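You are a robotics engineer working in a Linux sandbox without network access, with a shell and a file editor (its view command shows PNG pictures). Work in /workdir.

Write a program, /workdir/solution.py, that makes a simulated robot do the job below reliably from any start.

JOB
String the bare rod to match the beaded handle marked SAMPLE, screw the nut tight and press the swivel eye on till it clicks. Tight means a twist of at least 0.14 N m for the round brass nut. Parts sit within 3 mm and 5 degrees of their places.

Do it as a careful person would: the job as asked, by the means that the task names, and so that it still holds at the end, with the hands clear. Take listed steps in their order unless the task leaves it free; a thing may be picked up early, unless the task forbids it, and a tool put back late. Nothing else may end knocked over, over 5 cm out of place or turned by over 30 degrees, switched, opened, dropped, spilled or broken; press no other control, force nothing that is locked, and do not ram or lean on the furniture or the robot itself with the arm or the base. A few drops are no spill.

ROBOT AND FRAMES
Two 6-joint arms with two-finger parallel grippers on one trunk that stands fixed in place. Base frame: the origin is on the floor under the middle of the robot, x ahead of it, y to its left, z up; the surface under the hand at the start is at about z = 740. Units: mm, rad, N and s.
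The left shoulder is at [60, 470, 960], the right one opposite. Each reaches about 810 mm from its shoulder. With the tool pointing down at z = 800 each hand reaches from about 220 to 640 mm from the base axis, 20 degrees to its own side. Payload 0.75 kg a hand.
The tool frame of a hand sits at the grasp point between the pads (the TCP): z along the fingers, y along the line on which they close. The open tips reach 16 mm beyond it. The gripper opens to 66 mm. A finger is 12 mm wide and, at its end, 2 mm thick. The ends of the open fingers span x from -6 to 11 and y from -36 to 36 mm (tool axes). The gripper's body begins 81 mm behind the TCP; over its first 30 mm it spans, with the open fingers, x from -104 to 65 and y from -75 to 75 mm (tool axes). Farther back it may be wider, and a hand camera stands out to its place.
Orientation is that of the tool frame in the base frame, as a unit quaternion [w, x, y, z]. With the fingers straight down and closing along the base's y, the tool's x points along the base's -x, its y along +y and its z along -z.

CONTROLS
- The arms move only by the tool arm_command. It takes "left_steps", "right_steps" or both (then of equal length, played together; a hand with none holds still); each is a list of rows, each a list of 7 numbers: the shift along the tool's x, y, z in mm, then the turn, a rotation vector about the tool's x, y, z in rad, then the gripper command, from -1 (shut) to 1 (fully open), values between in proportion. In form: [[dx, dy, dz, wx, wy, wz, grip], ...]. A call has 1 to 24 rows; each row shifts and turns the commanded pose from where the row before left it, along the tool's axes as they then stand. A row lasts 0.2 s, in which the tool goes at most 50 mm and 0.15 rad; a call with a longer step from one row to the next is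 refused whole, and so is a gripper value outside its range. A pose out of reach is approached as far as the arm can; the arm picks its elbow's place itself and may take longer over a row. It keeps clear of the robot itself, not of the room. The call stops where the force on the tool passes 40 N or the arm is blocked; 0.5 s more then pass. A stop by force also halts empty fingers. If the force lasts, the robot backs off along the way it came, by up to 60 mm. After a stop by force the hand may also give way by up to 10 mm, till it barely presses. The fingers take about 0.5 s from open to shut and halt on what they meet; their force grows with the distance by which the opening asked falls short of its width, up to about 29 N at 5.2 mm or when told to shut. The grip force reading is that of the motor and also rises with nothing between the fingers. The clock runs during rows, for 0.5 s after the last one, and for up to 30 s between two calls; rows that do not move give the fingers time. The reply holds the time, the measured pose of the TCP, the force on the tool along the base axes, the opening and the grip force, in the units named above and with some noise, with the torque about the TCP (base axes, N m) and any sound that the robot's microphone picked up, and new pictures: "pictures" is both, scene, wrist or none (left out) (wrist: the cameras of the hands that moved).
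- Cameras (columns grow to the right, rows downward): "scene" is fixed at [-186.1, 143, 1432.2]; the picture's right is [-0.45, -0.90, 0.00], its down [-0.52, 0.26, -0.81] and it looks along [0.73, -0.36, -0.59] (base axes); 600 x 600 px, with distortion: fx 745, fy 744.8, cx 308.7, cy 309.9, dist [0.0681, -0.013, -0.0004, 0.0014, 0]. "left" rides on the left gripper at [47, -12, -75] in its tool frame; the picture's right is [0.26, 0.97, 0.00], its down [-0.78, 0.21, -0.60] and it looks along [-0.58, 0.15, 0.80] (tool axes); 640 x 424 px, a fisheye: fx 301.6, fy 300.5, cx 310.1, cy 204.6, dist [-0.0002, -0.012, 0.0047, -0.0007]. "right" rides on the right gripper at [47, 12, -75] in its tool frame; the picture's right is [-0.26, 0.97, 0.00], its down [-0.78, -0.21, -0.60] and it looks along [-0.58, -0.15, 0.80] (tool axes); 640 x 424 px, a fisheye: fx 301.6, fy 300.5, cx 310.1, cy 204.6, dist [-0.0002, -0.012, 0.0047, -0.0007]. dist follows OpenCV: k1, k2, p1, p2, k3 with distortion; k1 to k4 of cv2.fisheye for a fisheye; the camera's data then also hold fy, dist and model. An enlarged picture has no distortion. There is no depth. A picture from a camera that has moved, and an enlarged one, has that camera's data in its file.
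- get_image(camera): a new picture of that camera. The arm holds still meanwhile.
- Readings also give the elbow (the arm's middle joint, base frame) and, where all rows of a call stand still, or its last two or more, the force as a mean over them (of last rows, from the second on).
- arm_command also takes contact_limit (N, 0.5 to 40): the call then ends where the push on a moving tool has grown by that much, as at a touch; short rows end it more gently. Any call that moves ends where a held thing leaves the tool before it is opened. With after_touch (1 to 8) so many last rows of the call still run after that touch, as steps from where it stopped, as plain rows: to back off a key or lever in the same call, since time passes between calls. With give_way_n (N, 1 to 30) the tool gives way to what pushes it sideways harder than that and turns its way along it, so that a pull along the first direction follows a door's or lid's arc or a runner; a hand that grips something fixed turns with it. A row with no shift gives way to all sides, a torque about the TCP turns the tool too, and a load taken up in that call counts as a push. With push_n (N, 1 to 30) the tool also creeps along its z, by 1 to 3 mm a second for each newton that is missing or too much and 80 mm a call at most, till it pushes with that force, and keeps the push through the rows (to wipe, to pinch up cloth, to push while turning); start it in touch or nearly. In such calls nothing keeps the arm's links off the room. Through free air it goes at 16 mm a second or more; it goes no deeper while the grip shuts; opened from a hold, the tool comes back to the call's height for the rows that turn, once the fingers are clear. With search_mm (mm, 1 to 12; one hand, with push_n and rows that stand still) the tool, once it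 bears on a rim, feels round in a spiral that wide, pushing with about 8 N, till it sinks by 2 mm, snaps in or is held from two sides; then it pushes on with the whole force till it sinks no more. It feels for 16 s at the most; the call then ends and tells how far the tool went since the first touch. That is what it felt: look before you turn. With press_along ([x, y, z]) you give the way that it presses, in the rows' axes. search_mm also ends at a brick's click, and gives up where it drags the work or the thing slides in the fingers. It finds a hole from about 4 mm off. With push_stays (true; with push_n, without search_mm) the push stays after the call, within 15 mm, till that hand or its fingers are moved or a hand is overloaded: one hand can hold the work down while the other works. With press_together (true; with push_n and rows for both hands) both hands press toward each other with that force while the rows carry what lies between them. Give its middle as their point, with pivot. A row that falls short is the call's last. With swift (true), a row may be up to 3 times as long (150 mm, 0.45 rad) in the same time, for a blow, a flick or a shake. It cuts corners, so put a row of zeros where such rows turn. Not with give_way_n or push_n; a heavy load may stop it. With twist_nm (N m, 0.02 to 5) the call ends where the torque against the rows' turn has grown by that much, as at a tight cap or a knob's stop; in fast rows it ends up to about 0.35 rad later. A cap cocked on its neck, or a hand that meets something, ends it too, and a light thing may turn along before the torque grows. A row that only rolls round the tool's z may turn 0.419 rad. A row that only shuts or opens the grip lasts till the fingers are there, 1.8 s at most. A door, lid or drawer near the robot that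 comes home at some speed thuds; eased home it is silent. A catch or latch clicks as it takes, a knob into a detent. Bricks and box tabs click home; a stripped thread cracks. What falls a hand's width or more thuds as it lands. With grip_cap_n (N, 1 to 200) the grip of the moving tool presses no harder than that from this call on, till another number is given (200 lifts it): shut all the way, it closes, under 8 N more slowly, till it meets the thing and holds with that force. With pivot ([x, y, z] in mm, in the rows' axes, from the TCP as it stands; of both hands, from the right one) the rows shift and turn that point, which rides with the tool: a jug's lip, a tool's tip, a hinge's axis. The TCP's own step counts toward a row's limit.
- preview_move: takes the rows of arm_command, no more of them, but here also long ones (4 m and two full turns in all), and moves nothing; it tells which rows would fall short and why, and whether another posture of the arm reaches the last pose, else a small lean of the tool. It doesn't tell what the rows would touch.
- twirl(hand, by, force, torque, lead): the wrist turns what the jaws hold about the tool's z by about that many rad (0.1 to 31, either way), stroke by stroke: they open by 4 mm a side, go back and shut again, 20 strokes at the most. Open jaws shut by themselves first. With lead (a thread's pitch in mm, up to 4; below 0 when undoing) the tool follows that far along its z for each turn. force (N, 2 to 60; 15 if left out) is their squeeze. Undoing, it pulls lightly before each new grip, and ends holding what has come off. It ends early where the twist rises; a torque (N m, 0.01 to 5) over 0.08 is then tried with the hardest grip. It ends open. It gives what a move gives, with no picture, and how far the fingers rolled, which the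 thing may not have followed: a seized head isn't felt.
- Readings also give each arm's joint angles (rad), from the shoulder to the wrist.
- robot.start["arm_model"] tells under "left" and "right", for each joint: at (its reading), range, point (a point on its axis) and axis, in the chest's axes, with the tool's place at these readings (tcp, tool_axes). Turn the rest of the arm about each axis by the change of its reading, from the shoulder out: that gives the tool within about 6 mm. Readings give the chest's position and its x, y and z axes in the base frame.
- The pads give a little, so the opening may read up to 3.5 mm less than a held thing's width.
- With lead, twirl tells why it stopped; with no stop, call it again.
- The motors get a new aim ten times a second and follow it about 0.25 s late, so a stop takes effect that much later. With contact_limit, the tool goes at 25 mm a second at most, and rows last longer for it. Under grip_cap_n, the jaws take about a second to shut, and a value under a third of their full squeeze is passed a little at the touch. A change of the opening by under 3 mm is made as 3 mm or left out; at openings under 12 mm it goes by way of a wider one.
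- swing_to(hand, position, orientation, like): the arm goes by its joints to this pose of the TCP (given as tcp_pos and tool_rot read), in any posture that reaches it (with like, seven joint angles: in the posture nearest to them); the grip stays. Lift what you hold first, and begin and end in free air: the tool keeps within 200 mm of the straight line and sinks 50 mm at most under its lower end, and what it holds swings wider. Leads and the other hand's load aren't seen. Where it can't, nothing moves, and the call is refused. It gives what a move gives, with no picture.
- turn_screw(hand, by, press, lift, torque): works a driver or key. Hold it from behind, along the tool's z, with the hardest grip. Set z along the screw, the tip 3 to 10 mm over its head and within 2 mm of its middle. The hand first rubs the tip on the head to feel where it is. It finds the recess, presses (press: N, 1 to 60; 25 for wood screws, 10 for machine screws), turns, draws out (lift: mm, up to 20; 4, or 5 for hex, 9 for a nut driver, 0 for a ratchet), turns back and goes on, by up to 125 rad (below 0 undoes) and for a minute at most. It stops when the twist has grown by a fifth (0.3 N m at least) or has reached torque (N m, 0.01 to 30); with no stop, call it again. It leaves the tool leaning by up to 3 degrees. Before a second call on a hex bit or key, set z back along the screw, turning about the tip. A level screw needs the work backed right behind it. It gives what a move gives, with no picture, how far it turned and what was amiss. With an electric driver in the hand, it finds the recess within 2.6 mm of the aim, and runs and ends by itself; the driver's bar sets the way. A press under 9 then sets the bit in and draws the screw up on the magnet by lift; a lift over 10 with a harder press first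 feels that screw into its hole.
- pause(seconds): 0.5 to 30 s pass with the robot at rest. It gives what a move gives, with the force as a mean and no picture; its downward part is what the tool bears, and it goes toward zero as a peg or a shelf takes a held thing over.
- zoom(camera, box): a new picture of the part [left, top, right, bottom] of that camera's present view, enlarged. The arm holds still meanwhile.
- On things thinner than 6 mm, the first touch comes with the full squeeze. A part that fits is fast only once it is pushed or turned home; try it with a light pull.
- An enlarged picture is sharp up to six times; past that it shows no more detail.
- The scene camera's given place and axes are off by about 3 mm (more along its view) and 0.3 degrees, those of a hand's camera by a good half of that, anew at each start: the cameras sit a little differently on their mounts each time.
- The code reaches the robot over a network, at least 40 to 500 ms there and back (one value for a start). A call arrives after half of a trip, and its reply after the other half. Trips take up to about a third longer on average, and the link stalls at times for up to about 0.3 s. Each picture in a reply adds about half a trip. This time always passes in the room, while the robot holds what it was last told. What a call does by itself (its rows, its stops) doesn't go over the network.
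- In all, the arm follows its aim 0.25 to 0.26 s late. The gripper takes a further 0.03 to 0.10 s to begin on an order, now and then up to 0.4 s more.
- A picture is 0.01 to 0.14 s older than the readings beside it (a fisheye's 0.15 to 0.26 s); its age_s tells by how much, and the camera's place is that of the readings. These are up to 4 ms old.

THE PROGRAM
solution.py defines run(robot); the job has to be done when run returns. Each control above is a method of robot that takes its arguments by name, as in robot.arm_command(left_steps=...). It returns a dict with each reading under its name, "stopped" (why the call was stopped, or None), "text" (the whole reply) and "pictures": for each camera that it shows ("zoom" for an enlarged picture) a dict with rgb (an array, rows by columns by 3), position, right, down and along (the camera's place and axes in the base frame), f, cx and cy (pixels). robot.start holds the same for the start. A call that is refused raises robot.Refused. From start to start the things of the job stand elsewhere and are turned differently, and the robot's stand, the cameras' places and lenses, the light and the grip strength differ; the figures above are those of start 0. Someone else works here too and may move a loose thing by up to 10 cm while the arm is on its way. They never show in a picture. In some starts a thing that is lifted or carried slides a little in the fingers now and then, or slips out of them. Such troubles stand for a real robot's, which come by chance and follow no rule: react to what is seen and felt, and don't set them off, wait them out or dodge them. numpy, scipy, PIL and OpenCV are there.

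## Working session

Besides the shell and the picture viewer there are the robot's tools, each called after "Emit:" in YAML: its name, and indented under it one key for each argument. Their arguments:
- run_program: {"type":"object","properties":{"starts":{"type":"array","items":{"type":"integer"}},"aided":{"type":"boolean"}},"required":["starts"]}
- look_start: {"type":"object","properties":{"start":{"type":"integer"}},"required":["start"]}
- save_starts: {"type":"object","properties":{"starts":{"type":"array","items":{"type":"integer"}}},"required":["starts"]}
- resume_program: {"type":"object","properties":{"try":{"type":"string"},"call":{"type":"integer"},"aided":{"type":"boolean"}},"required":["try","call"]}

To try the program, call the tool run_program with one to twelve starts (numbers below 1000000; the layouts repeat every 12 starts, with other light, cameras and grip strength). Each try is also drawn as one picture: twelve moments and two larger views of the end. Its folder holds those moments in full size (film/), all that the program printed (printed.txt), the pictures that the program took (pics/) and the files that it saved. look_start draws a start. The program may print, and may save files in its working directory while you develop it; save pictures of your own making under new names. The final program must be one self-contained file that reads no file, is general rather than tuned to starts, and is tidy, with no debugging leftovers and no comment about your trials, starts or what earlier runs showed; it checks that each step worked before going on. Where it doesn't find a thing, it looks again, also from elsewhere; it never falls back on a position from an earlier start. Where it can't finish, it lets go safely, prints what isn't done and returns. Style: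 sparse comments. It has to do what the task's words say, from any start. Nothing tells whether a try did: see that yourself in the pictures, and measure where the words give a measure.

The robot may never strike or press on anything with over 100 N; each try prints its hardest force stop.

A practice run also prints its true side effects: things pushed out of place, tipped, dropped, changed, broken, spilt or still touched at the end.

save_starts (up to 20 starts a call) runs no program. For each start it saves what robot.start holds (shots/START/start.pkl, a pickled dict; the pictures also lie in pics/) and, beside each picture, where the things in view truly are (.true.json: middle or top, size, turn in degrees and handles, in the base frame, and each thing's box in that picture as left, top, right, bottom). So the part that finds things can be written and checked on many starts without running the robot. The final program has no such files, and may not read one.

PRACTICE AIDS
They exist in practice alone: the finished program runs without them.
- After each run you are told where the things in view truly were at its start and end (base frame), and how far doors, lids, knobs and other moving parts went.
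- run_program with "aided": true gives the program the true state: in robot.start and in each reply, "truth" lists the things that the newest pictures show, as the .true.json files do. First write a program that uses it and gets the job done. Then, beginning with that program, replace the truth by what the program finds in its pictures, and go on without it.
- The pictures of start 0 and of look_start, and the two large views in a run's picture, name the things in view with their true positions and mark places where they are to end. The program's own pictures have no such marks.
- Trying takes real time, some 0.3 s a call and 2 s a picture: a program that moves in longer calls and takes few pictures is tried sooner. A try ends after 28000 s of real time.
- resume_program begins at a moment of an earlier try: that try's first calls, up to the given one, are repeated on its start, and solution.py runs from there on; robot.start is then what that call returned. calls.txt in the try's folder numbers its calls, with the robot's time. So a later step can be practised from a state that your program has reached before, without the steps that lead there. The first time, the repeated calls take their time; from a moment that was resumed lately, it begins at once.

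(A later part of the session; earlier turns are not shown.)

View /workdir/tmp/a.png

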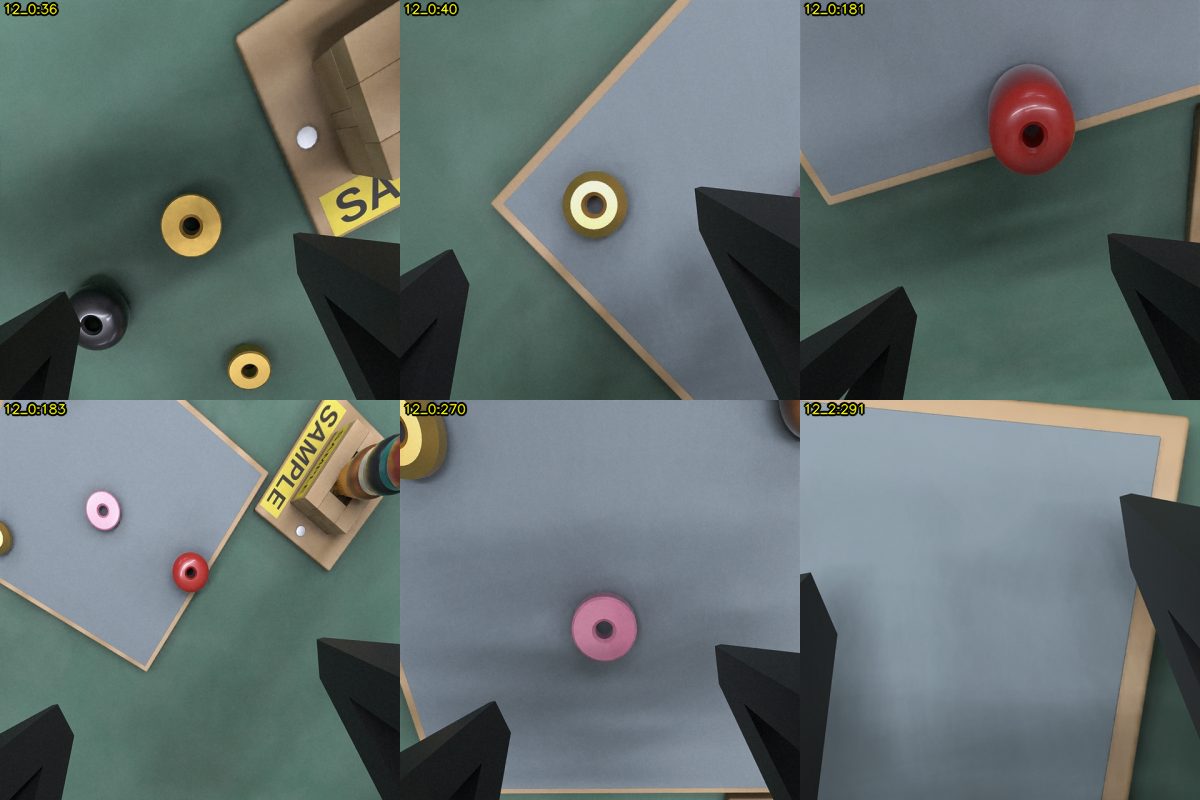

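```bash
cd /workdir && wc -l src/*.py dev/*.py && cat mk.sh && cat src/a_head.py src/b_cam.py
```

```text
    73 src/a_head.py
   124 src/b_cam.py
   206 src/c_shapes.py
   207 src/cc_parts.py
   100 src/d_kin.py
   233 src/e_arm.py
   189 src/f_room.py
   205 src/g_job.py
   275 src/h_work.py
    17 dev/aid.py
    75 dev/base0.py
    26 dev/e1.py
    40 dev/e2.py
    27 dev/e3.py
    38 dev/e4.py
    16 dev/e5.py
    14 dev/e6.py
    14 dev/e7.py
    50 dev/rec.py
     3 dev/tr.py
    62 dev/vis.py
  1994 total
#!/bin/sh
# usage: mk.sh [dev files]; builds the development solution.py
cd /workdir && cat src/*.py "$@" dev/rec.py > solution.py && python3 -m py_compile solution.py
"""Strings a bare rod like the SAMPLE handle, screws the nut tight and presses the swivel eye on."""
from functools import cached_property
from itertools import islice, product

import cv2
import numpy as np
from scipy.spatial import cKDTree
from scipy.spatial.transform import Rotation

X, Y, Z = 0, 1, 2
UP = np.array([0.0, 0.0, 1.0])
BENCH = 740.0


def unit(v):
    v = np.asarray(v, float)
    return v / np.maximum(np.linalg.norm(v, axis=-1, keepdims=True), 1e-12)


def norm(v):
    return float(np.linalg.norm(v))


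def turn(vector):
    return cv2.Rodrigues(np.asarray(vector, float))[0]


def turn_of(matrix):
    return Rotation.from_matrix(matrix).as_rotvec()


def angle(a, b):
    return float(np.arccos(np.clip(unit(a) @ unit(b), -1, 1)))


def swing(a, b):
    """The least rotation that takes direction a to direction b."""
    axis = np.cross(a, b)
    if norm(axis) < 1e-9:
        axis = np.cross(a, [0.6, 0.8, 0.1])
    return turn(unit(axis) * angle(a, b))


def heading(azimuth):
    return np.array([np.cos(azimuth), np.sin(azimuth), 0.0])


class Pose:
    def __init__(self, p, R=None):
        self.p = np.array(p, float)
        self.R = np.eye(3) if R is None else np.array(R, float)

    def __call__(self, points):
        return np.asarray(points, float) @ self.R.T + self.p

    def __matmul__(self, other):
        return Pose(self(other.p), self.R @ other.R)

    def inverse(self):
        return Pose(-self.R.T @ self.p, self.R.T)

    def shifted(self, by):
        return Pose(self.p + by, self.R)

    def turned(self, R, about=None):
        about = self.p if about is None else about
        return Pose(about + R @ (self.p - about), R @ self.R)

    @property
    def z(self):
        return self.R[:, 2]


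# ---------------------------------------------------------------- pictures

BENCH_TONE = np.float32([-0.26, -0.11, 4.9])
PALETTE = [(name, tone) for name, tones in {
    "bench": [(0, 0, 0), (0, 0, -0.55), (0.07, -0.04, -0.15), (-0.1, 0.02, 0)],
    "board": [(0.18, 0.16, 0.3), (0.18, 0.15, -0.1)],
    "wood": [(0.41, -0.13, 0.35), (0.43, -0.22, -0.25)],
    "brass": [(0.42, -0.46, 0.5), (0.41, -0.5, 0), (0.25, -0.62, -0.4), (0.25, -0.33, 0.7), (0.3, -0.5, -0.9)],
    "yellow": [(0.44, -1.0, 0.5), (0.43, -0.82, 0.3)],
    "brown": [(0.64, -0.33, 0.1), (0.6, -0.15, 0.2), (0.5, -0.27, -0.75), (0.62, -0.32, -0.3)],
    "red": [(1.3, 0, 0.3), (1.15, -0.05, -0.2), (0.85, -0.04, -0.6), (0.98, 0.12, 0.5)],
    "black": [(0.25, 0.16, -0.9), (0.05, 0, -1.3), (0.25, 0.16, -0.5), (0.25, 0.12, -2.0)],
    "cream": [(0.28, 0.04, 0.6), (0.21, -0.04, -0.25), (0.25, 0, 0.1), (0.26, 0.11, 0.75)],
    "teal": [(-0.65, 0.13, 0.2), (-0.65, 0.08, -0.6), (-0.4, 0.14, 0.25)],
    "pink": [(0.65, 0.28, 0.55), (0.65, 0.28, -0.15)],
}.items() for tone in tones]


class View:
    """A picture with its camera model."""

    def __init__(self, picture, pose=None):
        self.rgb = np.ascontiguousarray(picture["rgb"], np.uint8)
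        self.size = np.array(self.rgb.shape[1::-1])
        u, _, v = np.linalg.svd(np.column_stack([picture[k] for k in ("right", "down", "along")]))
        self.pose = pose or Pose(picture["position"], u @ v)
        self.f = np.array([picture["f"], picture.get("fy", picture["f"])])
        self.c = np.array([picture["cx"], picture["cy"]]) - 0.5
        self.fisheye = picture.get("model") == "fisheye"
        self.k = np.array(picture.get("dist", np.zeros(5)), float)
        self.layers = {}
        self.hidden = np.zeros(self.rgb.shape[:2], np.uint8)

    def project(self, points):
        c = (np.asarray(points, float) - self.pose.p) @ self.pose.R
        k = self.k
        if self.fisheye:
            r = np.maximum(np.hypot(c[..., 0], c[..., 1]), 1e-9)
            t = np.minimum(np.arctan2(r, c[..., 2]), 1.7)
            t2 = t * t
            xy = c[..., :2] * (t * (1 + t2 * (k[0] + t2 * (k[1] + t2 * (k[2] + t2 * k[3])))) / r)[..., None]
        else:
            xy = c[..., :2] / np.maximum(c[..., 2:], 1.0)
            if k.any():
                x, y = xy[..., 0], xy[..., 1]
                r2 = np.minimum(x * x + y * y, 1.0)
                s = 1 + r2 * (k[0] + r2 * (k[1] + r2 * k[4]))
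                xy = np.stack([x * s + 2 * k[2] * x * y + k[3] * (r2 + 2 * x * x),
                               y * s + 2 * k[3] * x * y + k[2] * (r2 + 2 * y * y)], -1)
        return xy * self.f + self.c

    def rays(self, pixels):
        xy = (np.asarray(pixels, float) - self.c) / self.f
        flat = xy.reshape(-1, 1, 2)
        if self.fisheye:
            flat = cv2.fisheye.undistortPoints(flat, np.eye(3), self.k)
        elif self.k.any():
            flat = cv2.undistortPoints(flat, np.eye(3), self.k)
        xy = flat.reshape(xy.shape)
        return unit(np.concatenate([xy, np.ones_like(xy[..., :1])], -1)) @ self.pose.R.T

    def on_level(self, pixels, z):
        d = self.rays(pixels)
        return self.pose.p + d * (z - self.pose.p[2]) / np.minimum(d[..., 2:], -1e-3)

    def shows(self, pixels, margin=2):
        inside = np.all((pixels >= margin) & (pixels <= self.size - 1 - margin), -1)
        return inside & (sample(self.hidden, pixels) == 0)

    def paint(self, mask, points):
        """Fills a mask with the picture of the convex body that the points span."""
        points = points[(points - self.pose.p) @ self.pose.z > 5]
        if len(points) > 2:
            pixels = self.project(points) * mask.shape[1] / self.size[0]
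            cv2.fillConvexPoly(mask, cv2.convexHull(np.round(pixels).astype(np.int32)), 1)
        return mask

    def scale(self, point):
        """Pixels per millimetre at a point."""
        across = swing(UP, point - self.pose.p)[:, :2].T
        return float(np.sqrt(abs(np.linalg.det(self.project(point + across) - self.project(point))))) + 1e-6

    @cached_property
    def pyramid(self):
        r, g, b = np.moveaxis(np.sqrt(self.rgb.astype(np.float32) + 6) * 20, -1, 0)
        layers = [np.dstack([(r + g + b) / 3, r - g, (r + g) / 2 - b])]
        for _ in range(3):
            layers.append(cv2.pyrDown(layers[-1]))
        return layers

    def slopes(self, pixels, blur):
        """Colour gradients along x and y, as step heights at the given blur."""
        level = max(0, int(round(2 * np.log2(blur))))
        octave = min(max(level - 1, 0) // 2, 3)
        if level not in self.layers:
            sigma = 0.9 * 2 ** (level / 2 - octave)
            soft = cv2.GaussianBlur(self.pyramid[octave], (0, 0), sigma)
            self.layers[level] = [cv2.Sobel(soft, -1, dx, 1 - dx, scale=np.hypot(sigma, 0.8) * 2.5 / 8) for dx in (1, 0)]
        return [sample(layer, pixels / 2 ** octave) for layer in self.layers[level]]

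    @cached_property
    def tones(self):
        """Log red/green, log blue/green and log brightness at half size, relative to the bench's."""
        light = np.log(cv2.pyrDown(self.rgb).astype(np.float32) + 8)
        tones = np.dstack([light[..., 0] - light[..., 1], light[..., 2] - light[..., 1], light.max(2)])
        green = np.all(abs(tones - BENCH_TONE) < [0.13, 0.12, 0.7], -1)
        return tones - (np.median(tones[green], 0) if green.mean() > 0.03 else BENCH_TONE)

    @cached_property
    def labels(self):
        known, weight = np.array([tone for _, tone in PALETTE], np.float32), np.float32([1, 1, 0.1])
        return ((known ** 2) @ weight - 2 * self.tones @ (known * weight).T).argmin(-1)

    def mask(self, *colours):
        return np.array([name in colours for name, _ in PALETTE], np.uint8)[self.labels] * (1 - self.hidden[::2, ::2])


def sample(image, pixels):
    pixels = np.asarray(pixels, np.float32)
    grid = pixels if pixels.ndim == 3 else pixels.reshape(1, -1, 2)
    out = cv2.remap(image, grid, None, cv2.INTER_LINEAR, borderMode=cv2.BORDER_REPLICATE)
    return out.reshape(pixels.shape[:-1] + image.shape[2:])
```

```bash
cd /workdir && cat src/c_shapes.py
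```

```text
# ---------------------------------------------------------------- shapes and their outlines

def circle(radius, z, count=64):
    a = np.arange(count) * 2 * np.pi / count
    c, s = np.cos(a), np.sin(a)
    return np.column_stack([radius * c, radius * s, np.full(count, z)]), np.column_stack([-s, c, 0 * a])


class Turned:
    """A convex turned part; the profile (radius, z) runs from the lower mouth of its bore to the upper."""
    free_turns = 2

    def __init__(self, profile, sharp=None, bore=3.4, sink=1.25):
        self.profile = np.array(profile, float)
        self.radius = self.profile[:, 0].max()
        self.foot, self.top = self.profile[0, 1], self.profile[-1, 1]
        self.height = self.top - self.foot
        self.extent = float(np.linalg.norm(self.profile, axis=1).max())
        self.bore, self.sink = bore, sink
        self.normals = unit(np.diff(self.profile, axis=0)[:, ::-1] * [1, -1])
        self.sharp = np.ones(len(profile), bool) if sharp is None else np.isin(np.arange(len(profile)), sharp)
        rings = [circle(r, z) for r, z in self.profile]
        self.rings, self.tangents = np.array([r[0] for r in rings]), rings[0][1]
        self.skin = self.rings[:, ::4].reshape(-1, 3)
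        self.bodies = [self.skin]

    def outline(self, eye):
        """Visible edges from eye (part's frame): points, tangents and whether each is on the silhouette."""
        radial = eye[0] * self.tangents[:, 1] - eye[1] * self.tangents[:, 0]
        n, start = self.normals, self.profile[:-1]
        front = n[:, :1] * (radial - start[:, :1]) + n[:, 1:] * (eye[2] - start[:, 1:]) > 0
        below, above = np.vstack([front[:1], front]), np.vstack([front, front[-1:]])
        rim = below != above
        crease = below & above & self.sharp[:, None]
        crease[[0, -1], ::2] = False
        i, j = np.nonzero(rim | crease)
        points, tangents, outer = [self.rings[i, j]], [self.tangents[j]], [rim[i, j]]
        away, bearing = np.hypot(eye[0], eye[1]) + 1e-9, np.arctan2(eye[1], eye[0])
        for k in np.nonzero(front.any(1) & ~front.all(1))[0]:
            a, b = self.profile[k], self.profile[k + 1]
            half = np.arccos(np.clip((a[0] + n[k, 1] / n[k, 0] * (a[1] - eye[2])) / away, -1, 1))
            count = int(norm(b - a) * away / norm(eye) + 0.5)
            rz = a + (np.arange(count)[:, None] + 0.5) / max(count, 1) * (b - a)
            for side in (-half, half) if count else ():
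                lift = np.array([heading(bearing + side), UP])
                points.append(rz @ lift)
                tangents.append(np.tile(unit(b - a) @ lift, (count, 1)))
                outer.append(np.ones(count, bool))
        for end, sign in ((0, -1), (-1, 1)):
            mouth, z = self.profile[end]
            over = sign * (eye[2] - z)
            if self.bore and over > 0:
                p, t = circle(self.bore, z - sign * self.sink, 24)
                through = p[:, :2] + (eye[:2] - p[:, :2]) * self.sink / (over + self.sink)
                seen = np.linalg.norm(through, axis=1) < mouth - 0.2
                points.append(p[seen])
                tangents.append(t[seen])
                outer.append(np.zeros(seen.sum(), bool))
        return np.vstack(points), np.vstack(tangents), np.concatenate(outer)


class Eye:
    """The swivel eye: a socket about the origin, open toward -z, under a ring in the xz plane."""
    free_turns = 3

    def __init__(self, radius=8.05, height=13.1, ring=10.45, wire=2.48, centre=18.1, chamfer=0.85, mouth=4.3):
        h = height / 2
        self.socket = Turned([(mouth, -h), (radius - chamfer, -h), (radius, chamfer - h),
                              (radius, h - chamfer), (radius - chamfer, h), (0, h)], sharp=range(5), bore=0)
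        self.radius, self.ring, self.wire, self.centre = radius, ring, wire, centre
        self.foot, self.top = -h, centre + ring + wire
        self.height = self.top - self.foot
        self.extent = self.top
        hoop = np.array([circle(ring + wire * np.cos(a), wire * np.sin(a), 16)[0] for a in np.arange(6) * np.pi / 3])
        hoop = hoop[..., [0, 2, 1]] + centre * UP
        self.skin = np.vstack([self.socket.skin, *hoop])
        self.bodies = [self.socket.skin] + [hoop[:, [k - 1, k]].reshape(-1, 3) for k in range(16)]

    def outline(self, eye):
        points, tangents, outer = self.socket.outline(eye)
        core, along = (v[:, [0, 2, 1]] for v in circle(self.ring, 0, 48))
        core = core + self.centre * UP
        sight = unit(eye - points)
        offset = core[None] - points[:, None]
        ahead = np.maximum(np.einsum("ijk,ik->ij", offset, sight), 0)
        seen = ((offset ** 2).sum(-1) - ahead ** 2).min(1) > (self.wire + 0.1) ** 2
        aside = self.wire * unit(np.cross(along, eye - core))
        wire, along = np.vstack([core + aside, core - aside]), np.vstack([along, along])
        sight = unit(eye - wire)
        walk = wire[:, None] + sight[:, None] * np.arange(0, 36, 1.5)[:, None]
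        in_socket = (np.hypot(walk[..., 0], walk[..., 1]) < self.radius + 0.2) & (abs(walk[..., 2]) < 0.2 - self.foot)
        in_ring = np.hypot(np.hypot(walk[..., 0], walk[..., 2] - self.centre) - self.ring, walk[..., 1]) < self.wire - 0.1
        clear = ~(in_socket | in_ring).any(1)
        return (np.vstack([points[seen], wire[clear]]), np.vstack([tangents[seen], along[clear]]),
                np.concatenate([outer[seen], np.ones(clear.sum(), bool)]))


class Wires:
    """Straight edges that are always in sight."""
    free_turns = 3

    def __init__(self, segments, spacing=1.0):
        runs = [np.linspace(a, b, int(norm(np.subtract(b, a)) / spacing) + 3)[1:-1] for a, b in segments]
        self.points = np.vstack(runs)
        self.tangents = np.vstack([np.tile(unit(np.subtract(b, a)), (len(r), 1)) for r, (a, b) in zip(runs, segments)])

    def outline(self, eye):
        return self.points, self.tangents, np.ones(len(self.points), bool)


def finger_edges(opening):
    edges = np.array([[(8.8, 0, 16.0), (-0.7, -0.1, 15.4)], [(-0.6, -0.3, 15.3), (-9.0, 2.1, -9.0)],
                      [(8.65, 1.8, 16.0), (13.1, 9.8, -4.0)]]) + [0, opening / 2, 0]
    return Wires(np.vstack([edges, edges * [1, -1, 1]]), 0.7)


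def rectangle(x, y, z):
    corners = [(-x, -y, z), (x, -y, z), (x, y, z), (-x, y, z)]
    return list(zip(corners, corners[1:] + corners[:1]))


def mirrored(upper, **details):
    return Turned([(r, -z) for r, z in upper[::-1]] + upper, **details)


def barrel(half):
    return mirrored([(13.8, half - 5.15), (12.8, half - 2.42), (10.4, half - 0.92), (6.5, half), (4.6, half)],
                    sharp=(0, 9))


SHAPES = {
    "bead": barrel(9.12),
    "long": barrel(15.1),
    "spacer": mirrored([(12.5, 3.2), (11.7, 4.0), (4.65, 4.0)]),
    "nut": mirrored([(10.0, 3.7), (9.2, 4.5), (4.0, 4.5)], sink=0.7),
    "cup": Turned([(4.65, -6), (8.5, -6), (12, -2), (12, 5.45), (11.45, 6), (4.65, 6)]),
    "eye": Eye(),
}
ROD_END = Turned([(3, -45), (3, -22), (3, -1), (2, 0), (0, 0)], sharp=(1, 3), bore=0)
CROWN = Turned([(10, -18.2), (10, -10.8), (9.2, -10), (3, -10), (3, -1), (2, 0), (0, 0)], sharp=(0, 1, 2, 5), bore=0)
PLATE, BLOCK, COLLAR = (40, 45, 8), (20, 26, 47.4), 55.0
STAND = Wires(rectangle(*PLATE) + rectangle(*BLOCK), 3)


def edge_heights(view, grid, normals, blur):
    """Height of the colour step along each row's normal at the pixels of that row."""
    gx, gy = view.slopes(grid, blur)
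    nx, ny = normals[:, None, :1], normals[:, None, 1:]
    across, along = ((gx * nx + gy * ny) ** 2).sum(-1), ((gx * ny - gy * nx) ** 2).sum(-1)
    return np.sqrt(np.maximum(across - 3 * along, 0))


def drawn(view, shape, pose):
    points, tangents, outer = shape.outline(pose.R.T @ (view.pose.p - pose.p))
    points = pose(points)
    pixels = view.project(points)
    normals = unit(view.project(points + 0.1 * tangents @ pose.R.T) - pixels)[:, ::-1] * [1, -1]
    return points, pixels, normals, outer


def match_edges(view, shape, pose, reach):
    """For each outline point: its place, the offset to the edge in the picture (mm), a weight, and the offset's slope."""
    points, pixels, normals, outer = drawn(view, shape, pose)
    scale = view.scale(pose.p)
    span = max(reach * scale, 2.0)
    offsets = np.linspace(-span, span, 15)
    height = edge_heights(view, pixels[:, None] + normals[:, None] * offsets[:, None], normals, span / 7)
    left, mid, right = height[:, :-2], height[:, 1:-1], height[:, 2:]
    merit = mid / (mid + 12) * ((mid >= left) & (mid > right)) * np.exp(-(offsets[1:-1] / span) ** 2)
    pick = np.arange(len(points)), merit.argmax(1)
    bend = np.maximum(2 * mid[pick] - left[pick] - right[pick], 1e-6)
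    shift = offsets[1:-1][pick[1]] + np.clip((right[pick] - left[pick]) / (2 * bend), -0.5, 0.5) * span / 7
    weight = mid[pick] ** 2 / (mid[pick] ** 2 + 36) * (merit[pick] > 0) * view.shows(pixels)
    slope = np.einsum("kij,ij->ik", view.project(points + 0.1 * np.eye(3)[:, None]) - pixels, normals) / (0.1 * scale)
    return points, shift / scale, weight, slope


def fit(view, shape, pose, reaches=(3, 2, 1.4, 1, 0.7, 0.5, 0.35, 0.35), depth_slack=20.0, turn_slack=0.3):
    """Moves a shape's pose until its outline lies on the picture's edges."""
    start = pose
    sight = unit(pose.p - view.pose.p)
    for reach in reaches:
        points, offset, weight, slope = match_edges(view, shape, pose, reach)
        axes = pose.R[:, :shape.free_turns]
        J = np.hstack([slope, np.cross(points - pose.p, slope) @ axes])
        noise = max(reach, 2 / view.scale(pose.p)) / 4
        prior = np.diag([1e-3] * 3 + [turn_slack ** -2] * shape.free_turns)
        prior[:3, :3] += np.outer(sight, sight) / depth_slack ** 2
        gone = np.concatenate([pose.p - start.p, cv2.Rodrigues(pose.R @ start.R.T)[0].ravel() @ axes])
        step = np.zeros(len(gone))
        for wide in (3, 1.5, 1):
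            w = weight / (1 + ((offset - J @ step) / (wide * noise)) ** 2) ** 2 / (3 * noise) ** 2
            step = np.linalg.solve(J.T * w @ J + prior, J.T * w @ offset - prior @ gone)
        pose = Pose(pose.p + step[:3], turn(axes @ step[3:]) @ pose.R)
    return pose


def support(view, shape, pose):
    """The share of a shape's outline that lies on edges, as far as the picture shows it."""
    tolerance = max(0.15, 0.8 / view.scale(pose.p))
    _, offset, weight, _ = match_edges(view, shape, pose, 3 * tolerance)
    _, pixels, _, outer = drawn(view, shape, pose)
    worth = np.where(outer, 1.0, 0.5)
    return float(worth @ (weight * np.exp(-0.5 * (offset / tolerance) ** 2)) / max(worth @ view.shows(pixels), worth.sum() / 2))
```

```bash
cd /workdir && cat src/cc_parts.py src/d_kin.py
```

```text
# ---------------------------------------------------------------- finding the loose parts

FORMS = {"brown": ["bead"], "black": ["bead"], "yellow": ["bead"], "red": ["long"], "cream": ["spacer"],
         "teal": ["spacer"], "pink": ["spacer"], "brass": ["cup", "nut", "eye"]}
GLARE = {"brass": ("cream", "yellow")}
SURE = 0.45
FLIP = turn([np.pi, 0, 0])
CLOSE = (1.4, 1, 0.7, 0.5, 0.35, 0.35)


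class Part:
    def __init__(self, colour, form, pose, score):
        self.colour, self.form, self.pose, self.score = colour, form, pose, score
        self.mark, self.failed, self.up = None, [], 1

    def __str__(self):
        return f"{self.colour} {'bead' if self.form == 'long' else self.form}"

    @property
    def shape(self):
        return SHAPES[self.form]

    @property
    def skin(self):
        return self.pose(self.shape.skin)

    @property
    def axis(self):
        """The bore's direction, upward."""
        return self.pose.z * np.copysign(1, self.pose.z[2])

    @property
    def mouth(self):
        """For a held part: the end of the bore that meets the rod, with z up the bore and y along the closing line."""
        z = self.up * self.pose.z
        x = unit(np.cross([0, 1, 0], z))
        return Pose(self.pose.p + z * self.shape.foot, np.column_stack([x, np.cross(z, x), z]))

    @property
    def flat(self):
        return angle(self.axis, UP) < 0.15


def silhouette(view, shape, pose):
    mask = np.zeros(view.labels.shape, np.uint8)
    for body in shape.bodies:
        view.paint(mask, pose(body))
    return mask


def grown(mask, pixels):
    return cv2.distanceTransform(1 - mask, cv2.DIST_L2, 3) <= pixels


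def likeness(view, colour, form, pose):
    """How well (0 to 1) a part at this pose explains the picture's edges and colours."""
    shape, scale = SHAPES[form], view.scale(pose.p) / 2
    inside, seen, mask = silhouette(view, shape, pose), view.hidden[::2, ::2] == 0, view.mask(colour, *GLARE.get(colour, ()))
    around = grown(inside, 3 * scale + 2) & ~grown(inside, 0.7 * scale + 1) & seen
    inside = (inside > 0) & seen
    if not inside.any() or not around.any():
        return 0.0
    filled = min(1.0, mask[inside].mean() / 0.55, view.mask(colour)[inside].mean() / 0.2)
    return support(view, shape, pose) * filled * (1 - 0.6 * mask[around].mean())


def attitudes(form, level):
    """Ways for a part to lie: at level 0 the usual ones, then leaning on something, then on its side."""
    if form == "eye":
        ways = [[(1.8, 0)], [(1.45, 0), (2.1, 0)], [(0, 0), (1.75, 0.6), (1.75, -0.6)]][level]
        return [turn(UP * a) @ turn([tilt, 0, 0]) @ turn(UP * roll) for tilt, roll in ways for a in np.arange(24) * np.pi / 12]
    tilt, count = [(0, 1), (0.62, 7), (1.5, 8)][level]
    ends = [np.eye(3), FLIP] if form == "cup" else [np.eye(3)]
    return [turn(tilt * heading(a)) @ end for a in np.arange(count) * (np.pi if level == 2 else 2 * np.pi) / count for end in ends]


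def shifts(view, shape, pose, spread, pitch):
    """Places within `spread` mm across the line of sight, and how well the shape's outline meets edges at each."""
    _, pixels, normals, _ = drawn(view, shape, pose)
    steps = np.arange(-(spread // pitch), spread // pitch + 1) * pitch
    places = pose.p + np.array(list(product(steps, steps))) @ swing(UP, pose.p - view.pose.p)[:, :2].T
    grid = pixels[:, None] + view.project(places) - view.project(pose.p)
    height = edge_heights(view, grid, normals, 0.6 * pitch * view.scale(pose.p)) * view.shows(grid)
    return places, (height / (height + 10)).mean(0)


def first_guesses(view, form, level, point, depth_slack):
    if form != "eye":
        return [fit(view, SHAPES[form], Pose(point, R), (5, 4, 3), depth_slack / 4, 0.02) for R in attitudes(form, level)]
    guesses = []
    for R in attitudes(form, level):
        places, merit = shifts(view, SHAPES[form], Pose(point - 9 * R[:, Z], R), 12, 2)
        guesses.append((merit.max(), Pose(places[merit.argmax()], R)))
    return [pose for _, pose in sorted(guesses, key=lambda guess: -guess[0])[:3]]


def recognise(view, colour, point, depth_slack, forms=None, enough=0.72):
    """The part of a colour that best explains the blob at a point."""
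    best = Part(colour, FORMS[colour][0], Pose(point), 0.0)
    for level in range(3):
        rough = []
        for form in forms or FORMS[colour]:
            for pose in first_guesses(view, form, level, point, depth_slack):
                pose = fit(view, SHAPES[form], pose, (3, 2.2, 1.6, 1.1, 0.8), depth_slack, 0.1 if form == "eye" else 0.3)
                rough.append((support(view, SHAPES[form], pose), form, pose))
        for _, form, pose in sorted(rough, key=lambda r: -r[0])[:3]:
            pose = fit(view, SHAPES[form], pose, CLOSE, depth_slack)
            score = likeness(view, colour, form, pose) - 0.02 * level
            if score > best.score:
                best = Part(colour, form, pose, score)
        if best.score > enough:
            break
    return best


def blobs(view, colours, size=8.0):
    """Places at bench height where the picture has a patch of these colours, by default about as large as a part."""
    mask = view.mask(*colours).astype(np.float32)
    scale = view.scale(view.on_level(view.size / 2, BENCH)) / 2
    shrink = float(np.clip(4 / size / scale, 0.05, 1))
    mask = cv2.resize(mask, None, fx=shrink, fy=shrink, interpolation=cv2.INTER_AREA)
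    sigma = max(size * scale * shrink, 1.0)
    heat = cv2.GaussianBlur(mask, (0, 0), sigma, borderType=cv2.BORDER_CONSTANT) - cv2.GaussianBlur(mask, (0, 0), 3 * sigma)
    peak = cv2.dilate(heat, np.ones((2 * int(1.5 * sigma) + 1,) * 2, np.uint8))
    rows, columns = np.nonzero((heat == peak) & (heat > 0.2))
    pixels = (np.column_stack([columns, rows]) + 0.5) * view.size[0] / mask.shape[1] - 0.5
    return [view.on_level(pixel, BENCH + 10) for pixel in pixels]


def refit(view, part, depth_slack):
    """The same part, fitted again from near its last pose."""
    pose = fit(view, part.shape, part.pose, (4, 3, 2), depth_slack, 0.02)
    pose = fit(view, part.shape, pose, (2, *CLOSE), depth_slack)
    return Part(part.colour, part.form, pose, likeness(view, part.colour, part.form, pose))


def locate(view, shape, pose, spread, depth_slack):
    """Seeks an upright shape within `spread` mm across the line of sight; returns its pose and support."""
    pitch, found = max(1.0, spread / 12), []
    places, merit = shifts(view, shape, pose, spread, pitch)
    while len(found) < 4 and merit.max() > 0:
        place = places[merit.argmax()]
        merit[np.linalg.norm(places - place, axis=1) < 2.5 * pitch] = 0
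        seen = fit(view, shape, Pose(place, pose.R), (2 * pitch, 1.5 * pitch, *CLOSE), depth_slack, 0.015)
        found.append((seen, support(view, shape, seen)))
    return max(found, key=lambda entry: entry[1], default=(pose, 0.0))


def raised_ground(view, part):
    """Points on boards and plates about a part that lies on the bench; None if it lies on one of them."""
    scale, floor = view.scale(part.pose.p) / 2, part.skin[:, Z].min()
    free = ~grown(silhouette(view, part.shape, part.pose), 1.0 * scale)
    mask = cv2.morphologyEx(view.mask("board", "wood") * free, cv2.MORPH_OPEN, np.ones((int(1.5 * scale) | 1,) * 2, np.uint8))
    ring = view.project(circle(part.shape.radius + 4, floor)[0] + [*part.pose.p[:2], 0]) / 2
    if sample(mask, ring).sum() > sample(view.mask("bench") * free, ring).sum() and (part.flat or part.form == "eye"):
        return None
    steps = np.arange(-39, 40, 3)
    points = np.array([(x, y, 6.5) for x in steps for y in steps]) + [*part.pose.p[:2], floor]
    pixels = view.project(points + 1.5 * UP)
    return points[view.shows(pixels) & (sample(mask, pixels / 2) > 0)]


def parts_in(view, depth_slack):
    """All that looks like a loose part, the surest first."""
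    found = []
    for colour in FORMS:
        for point in blobs(view, [colour]):
            if 190 < point[X] < 860 and abs(point[Y]) < 900 and view.shows(view.project(point), 10 * view.scale(point)):
                found.append(recognise(view, colour, point, depth_slack))
                if colour == "cream":
                    found.append(recognise(view, "brass", point, depth_slack, ["cup", "nut"], 0.0))
    kept = []
    for part in sorted(found, key=lambda part: -part.score):
        if part.score > 0.12 and all(norm(part.skin.mean(0) - other.skin.mean(0)) > 19 for other in kept):
            kept.append(part)
    return kept


def stands_in(view):
    """For each stand in the picture: its support, its foot and the share of label yellow on it."""
    found = []
    for point in blobs(view, ["wood", "yellow"], 26):
        seen, _ = locate(view, STAND, Pose([*point[:2], BENCH]), 42, 10)
        seen = fit(view, STAND, Pose(view.on_level(view.project(seen.p), BENCH)), (3, 2, *CLOSE), 2, 0.002)
        if view.shows(view.project(seen.p), 35 * view.scale(seen.p)):
            area = view.paint(np.zeros(view.labels.shape, np.uint8), seen(STAND.points))
            found.append((support(view, STAND, seen), seen.p, float(view.mask("yellow")[area > 0].mean())))
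    return found


def read_beads(view, foot):
    """The colours between the brass ends of an upright handle, from below, and the share of the picture that agrees."""
    toward = np.arctan2(*(view.pose.p - foot)[1::-1])
    ring = np.array([12.5 * heading(toward + a) for a in np.linspace(-0.7, 0.7, 9)])
    pixels = view.project(foot + ring + (COLLAR + np.arange(230.0))[:, None, None] * UP) / 2
    sums = {colour: np.r_[0, np.cumsum(sample(view.mask(colour), pixels).mean(1))] for colour in FORMS}
    ways = {z: (sums["brass"][z] - 0.3 * z, []) for z in range(5, 20)}
    for z in range(10, 200):
        for colour, slack in product(list(FORMS)[:-1], (-1, 0, 1)):
            below = z - round(SHAPES[FORMS[colour][0]].height) + slack
            if below in ways:
                merit = ways[below][0] + sums[colour][z] - sums[colour][below] - 0.3 * (z - below) - 0.7 * abs(slack)
                ways[z] = max(ways.get(z, (-np.inf,)), (merit, ways[below][1] + [colour]))
    merit, colours, z = max((merit + sums["brass"][z + 14] - sums["brass"][z], colours, z) for z, (merit, colours) in ways.items())
    return colours, (merit + 0.3 * z) / (z + 14)


# ---------------------------------------------------------------- kinematics

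def about(axis, a):
    c, s = np.cos(a), np.sin(a)
    i, j = (axis + 1) % 3, (axis + 2) % 3
    R = np.zeros(np.shape(a) + (3, 3))
    R[..., axis, axis], R[..., i, i], R[..., j, j], R[..., j, i], R[..., i, j] = 1, c, c, s, -s
    return R


def leaning(azimuth, lean, roll=0.0):
    """Tool axes with the fingers down and leaning out toward an azimuth; unrolled, the camera trails."""
    return about(Z, azimuth) @ about(Y, np.pi - lean) @ about(Z, roll)


class Linkage:
    """Joints: waist, upper arm from upright, elbow bend, forearm roll, wrist pitch, wrist roll."""

    def __init__(self, model, chest):
        point = np.array(model["point"])
        self.shoulder = point[1] + chest
        self.upper, self.fore = norm(point[3] - point[1]), norm(point[5] - point[3])
        self.hand = norm(model["tcp"] - point[5])
        kink = model["at"][3] - angle(point[3] - point[1], point[5] - point[3])
        side = np.sign(model["axis"][0][2])
        self.index, self.sign, self.zero = [0, 1, 3, 4, 5, 6], np.array([side, 1, 1, side, 1, side]), np.array([0, kink, -kink, 0, 0, 0])
        self.limits = np.sort(np.array(model["range"])[self.index].T * self.sign + self.zero, axis=0)
        self.limits[0, 2], self.limits[0, 4] = 0.05, 0.25

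    def azimuth(self, point):
        return float(np.arctan2(point[1] - self.shoulder[1], point[0] - self.shoulder[0]))

    def distance(self, point):
        return norm(np.asarray(point)[:2] - self.shoulder[:2])

    def links(self, q):
        """Origins and axes of the tool, the wrist link and the lower and upper forearm."""
        q = np.moveaxis(np.asarray(q), -1, 0)
        waist = about(Z, q[0])
        elbow = self.shoulder + self.upper * (waist @ about(Y, q[1]))[..., Z]
        upper = waist @ about(Y, q[1] + q[2])
        wrist = elbow + self.fore * upper[..., Z]
        lower = upper @ about(Z, q[3])
        link = lower @ about(Y, q[4])
        return (wrist + self.hand * link[..., Z], wrist, wrist, elbow), (link @ about(Z, q[5]), link, lower, upper)

    def pose(self, q):
        origins, axes = self.links(q)
        return Pose(origins[0], axes[0])

    def jacobian(self, q, point):
        """Shift (rows 0-2) and turn (rows 3-5) per radian of each joint, for a point that rides with the tool."""
        (_, wrist, _, elbow), (_, link, _, upper) = self.links(q)
        axes = np.array([UP, upper[:, Y], upper[:, Y], upper[:, Z], link[:, Y], link[:, Z]])
        return np.hstack([np.cross(axes, point - np.array([self.shoulder] * 2 + [elbow] + [wrist] * 3)), axes]).T

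    def joints(self, pose):
        """Joint angles for a pose; None beyond reach."""
        x, y, z = pose.p - self.hand * pose.z - self.shoulder
        bend = (x * x + y * y + z * z - self.upper ** 2 - self.fore ** 2) / (2 * self.upper * self.fore)
        if abs(bend) > 1:
            return None
        bend, waist = np.arccos(bend), np.arctan2(y, x)
        lift = np.arctan2(np.hypot(x, y), z) - np.arctan2(self.fore * np.sin(bend), self.upper + self.fore * np.cos(bend))
        W = (about(Z, waist) @ about(Y, lift + bend)).T @ pose.R
        return np.array([waist, lift, bend, np.arctan2(W[1, 2], W[0, 2]),
                         np.arccos(np.clip(W[2, 2], -1, 1)), np.arctan2(W[2, 1], -W[2, 0])])

    def upright(self, point, local, roll):
        """The pose that has a point of the tool at a place, leaning no more than the reach asks for."""
        for lean in np.arange(0, 0.5, 0.01):
            pose = Pose(point, leaning(self.azimuth(point), lean, roll)) @ Pose(-np.array(local))
            q = self.joints(pose)
            if q is not None and q[2] > 0.3:
                break
        return pose

    def ease(self, q):
        """How far (rad) a posture is from the joint limits and from a straight wrist or elbow."""
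        return -1.0 if q is None else float(min((q - self.limits[0]).min(), (self.limits[1] - q).min()))


def body_boxes(opening, camera_side):
    """Boxes around the arm, as (link, x0, x1, y0, y1, z0, z1); the first FINGER_BOXES are the fingers' ends."""
    half = opening / 2
    fingers = [(0, -0.8 - 0.35 * (16 - z0), 8.8 + 0.23 * (16 - z0), *sorted((s * half, s * (half + 1.8 + 0.4 * (16 - z0)))), z0, z1)
               for z0, z1 in ((13, 16), (8, 13), (0, 8), (-14, 0), (-32, -14)) for s in (1, -1)]
    roots = [(0, -27, 28, *sorted((s * half, s * (half + 28))), -81, -32) for s in (1, -1)]
    return np.array(fingers + roots + [
        (0, -20, 20, -75, 75, -106, -81), (0, -28, 28, -50, 50, -106, -81), (0, -36, 36, -22, 22, -106, -81),
        (0, -25, 25, -32, 32, -135, -106), (0, 20, 66, *sorted((-2 * camera_side, 25 * camera_side)), -95, -70),
        (0, -106, -60, -23, 23, -150, -98), (0, -60, -25, -20, 20, -140, -112), (1, -26, 26, -30, 30, -15, 66),
        (2, -20, 20, -36, 36, -100, 15), (3, -18, 18, -20, 20, 0, 200), (3, -25, 25, -52, 52, -20, 60)])


FINGER_BOXES = 10
CORNERS = np.array(list(product((-1, 1), repeat=3)))
FINGER = np.array([(x, y, z) for z, xs, ys in ((16.3, (-1.2, 9.2), (-0.4, 2.2)), (-45, (-22, 24), (0, 26))) for x in xs for y in ys])
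```

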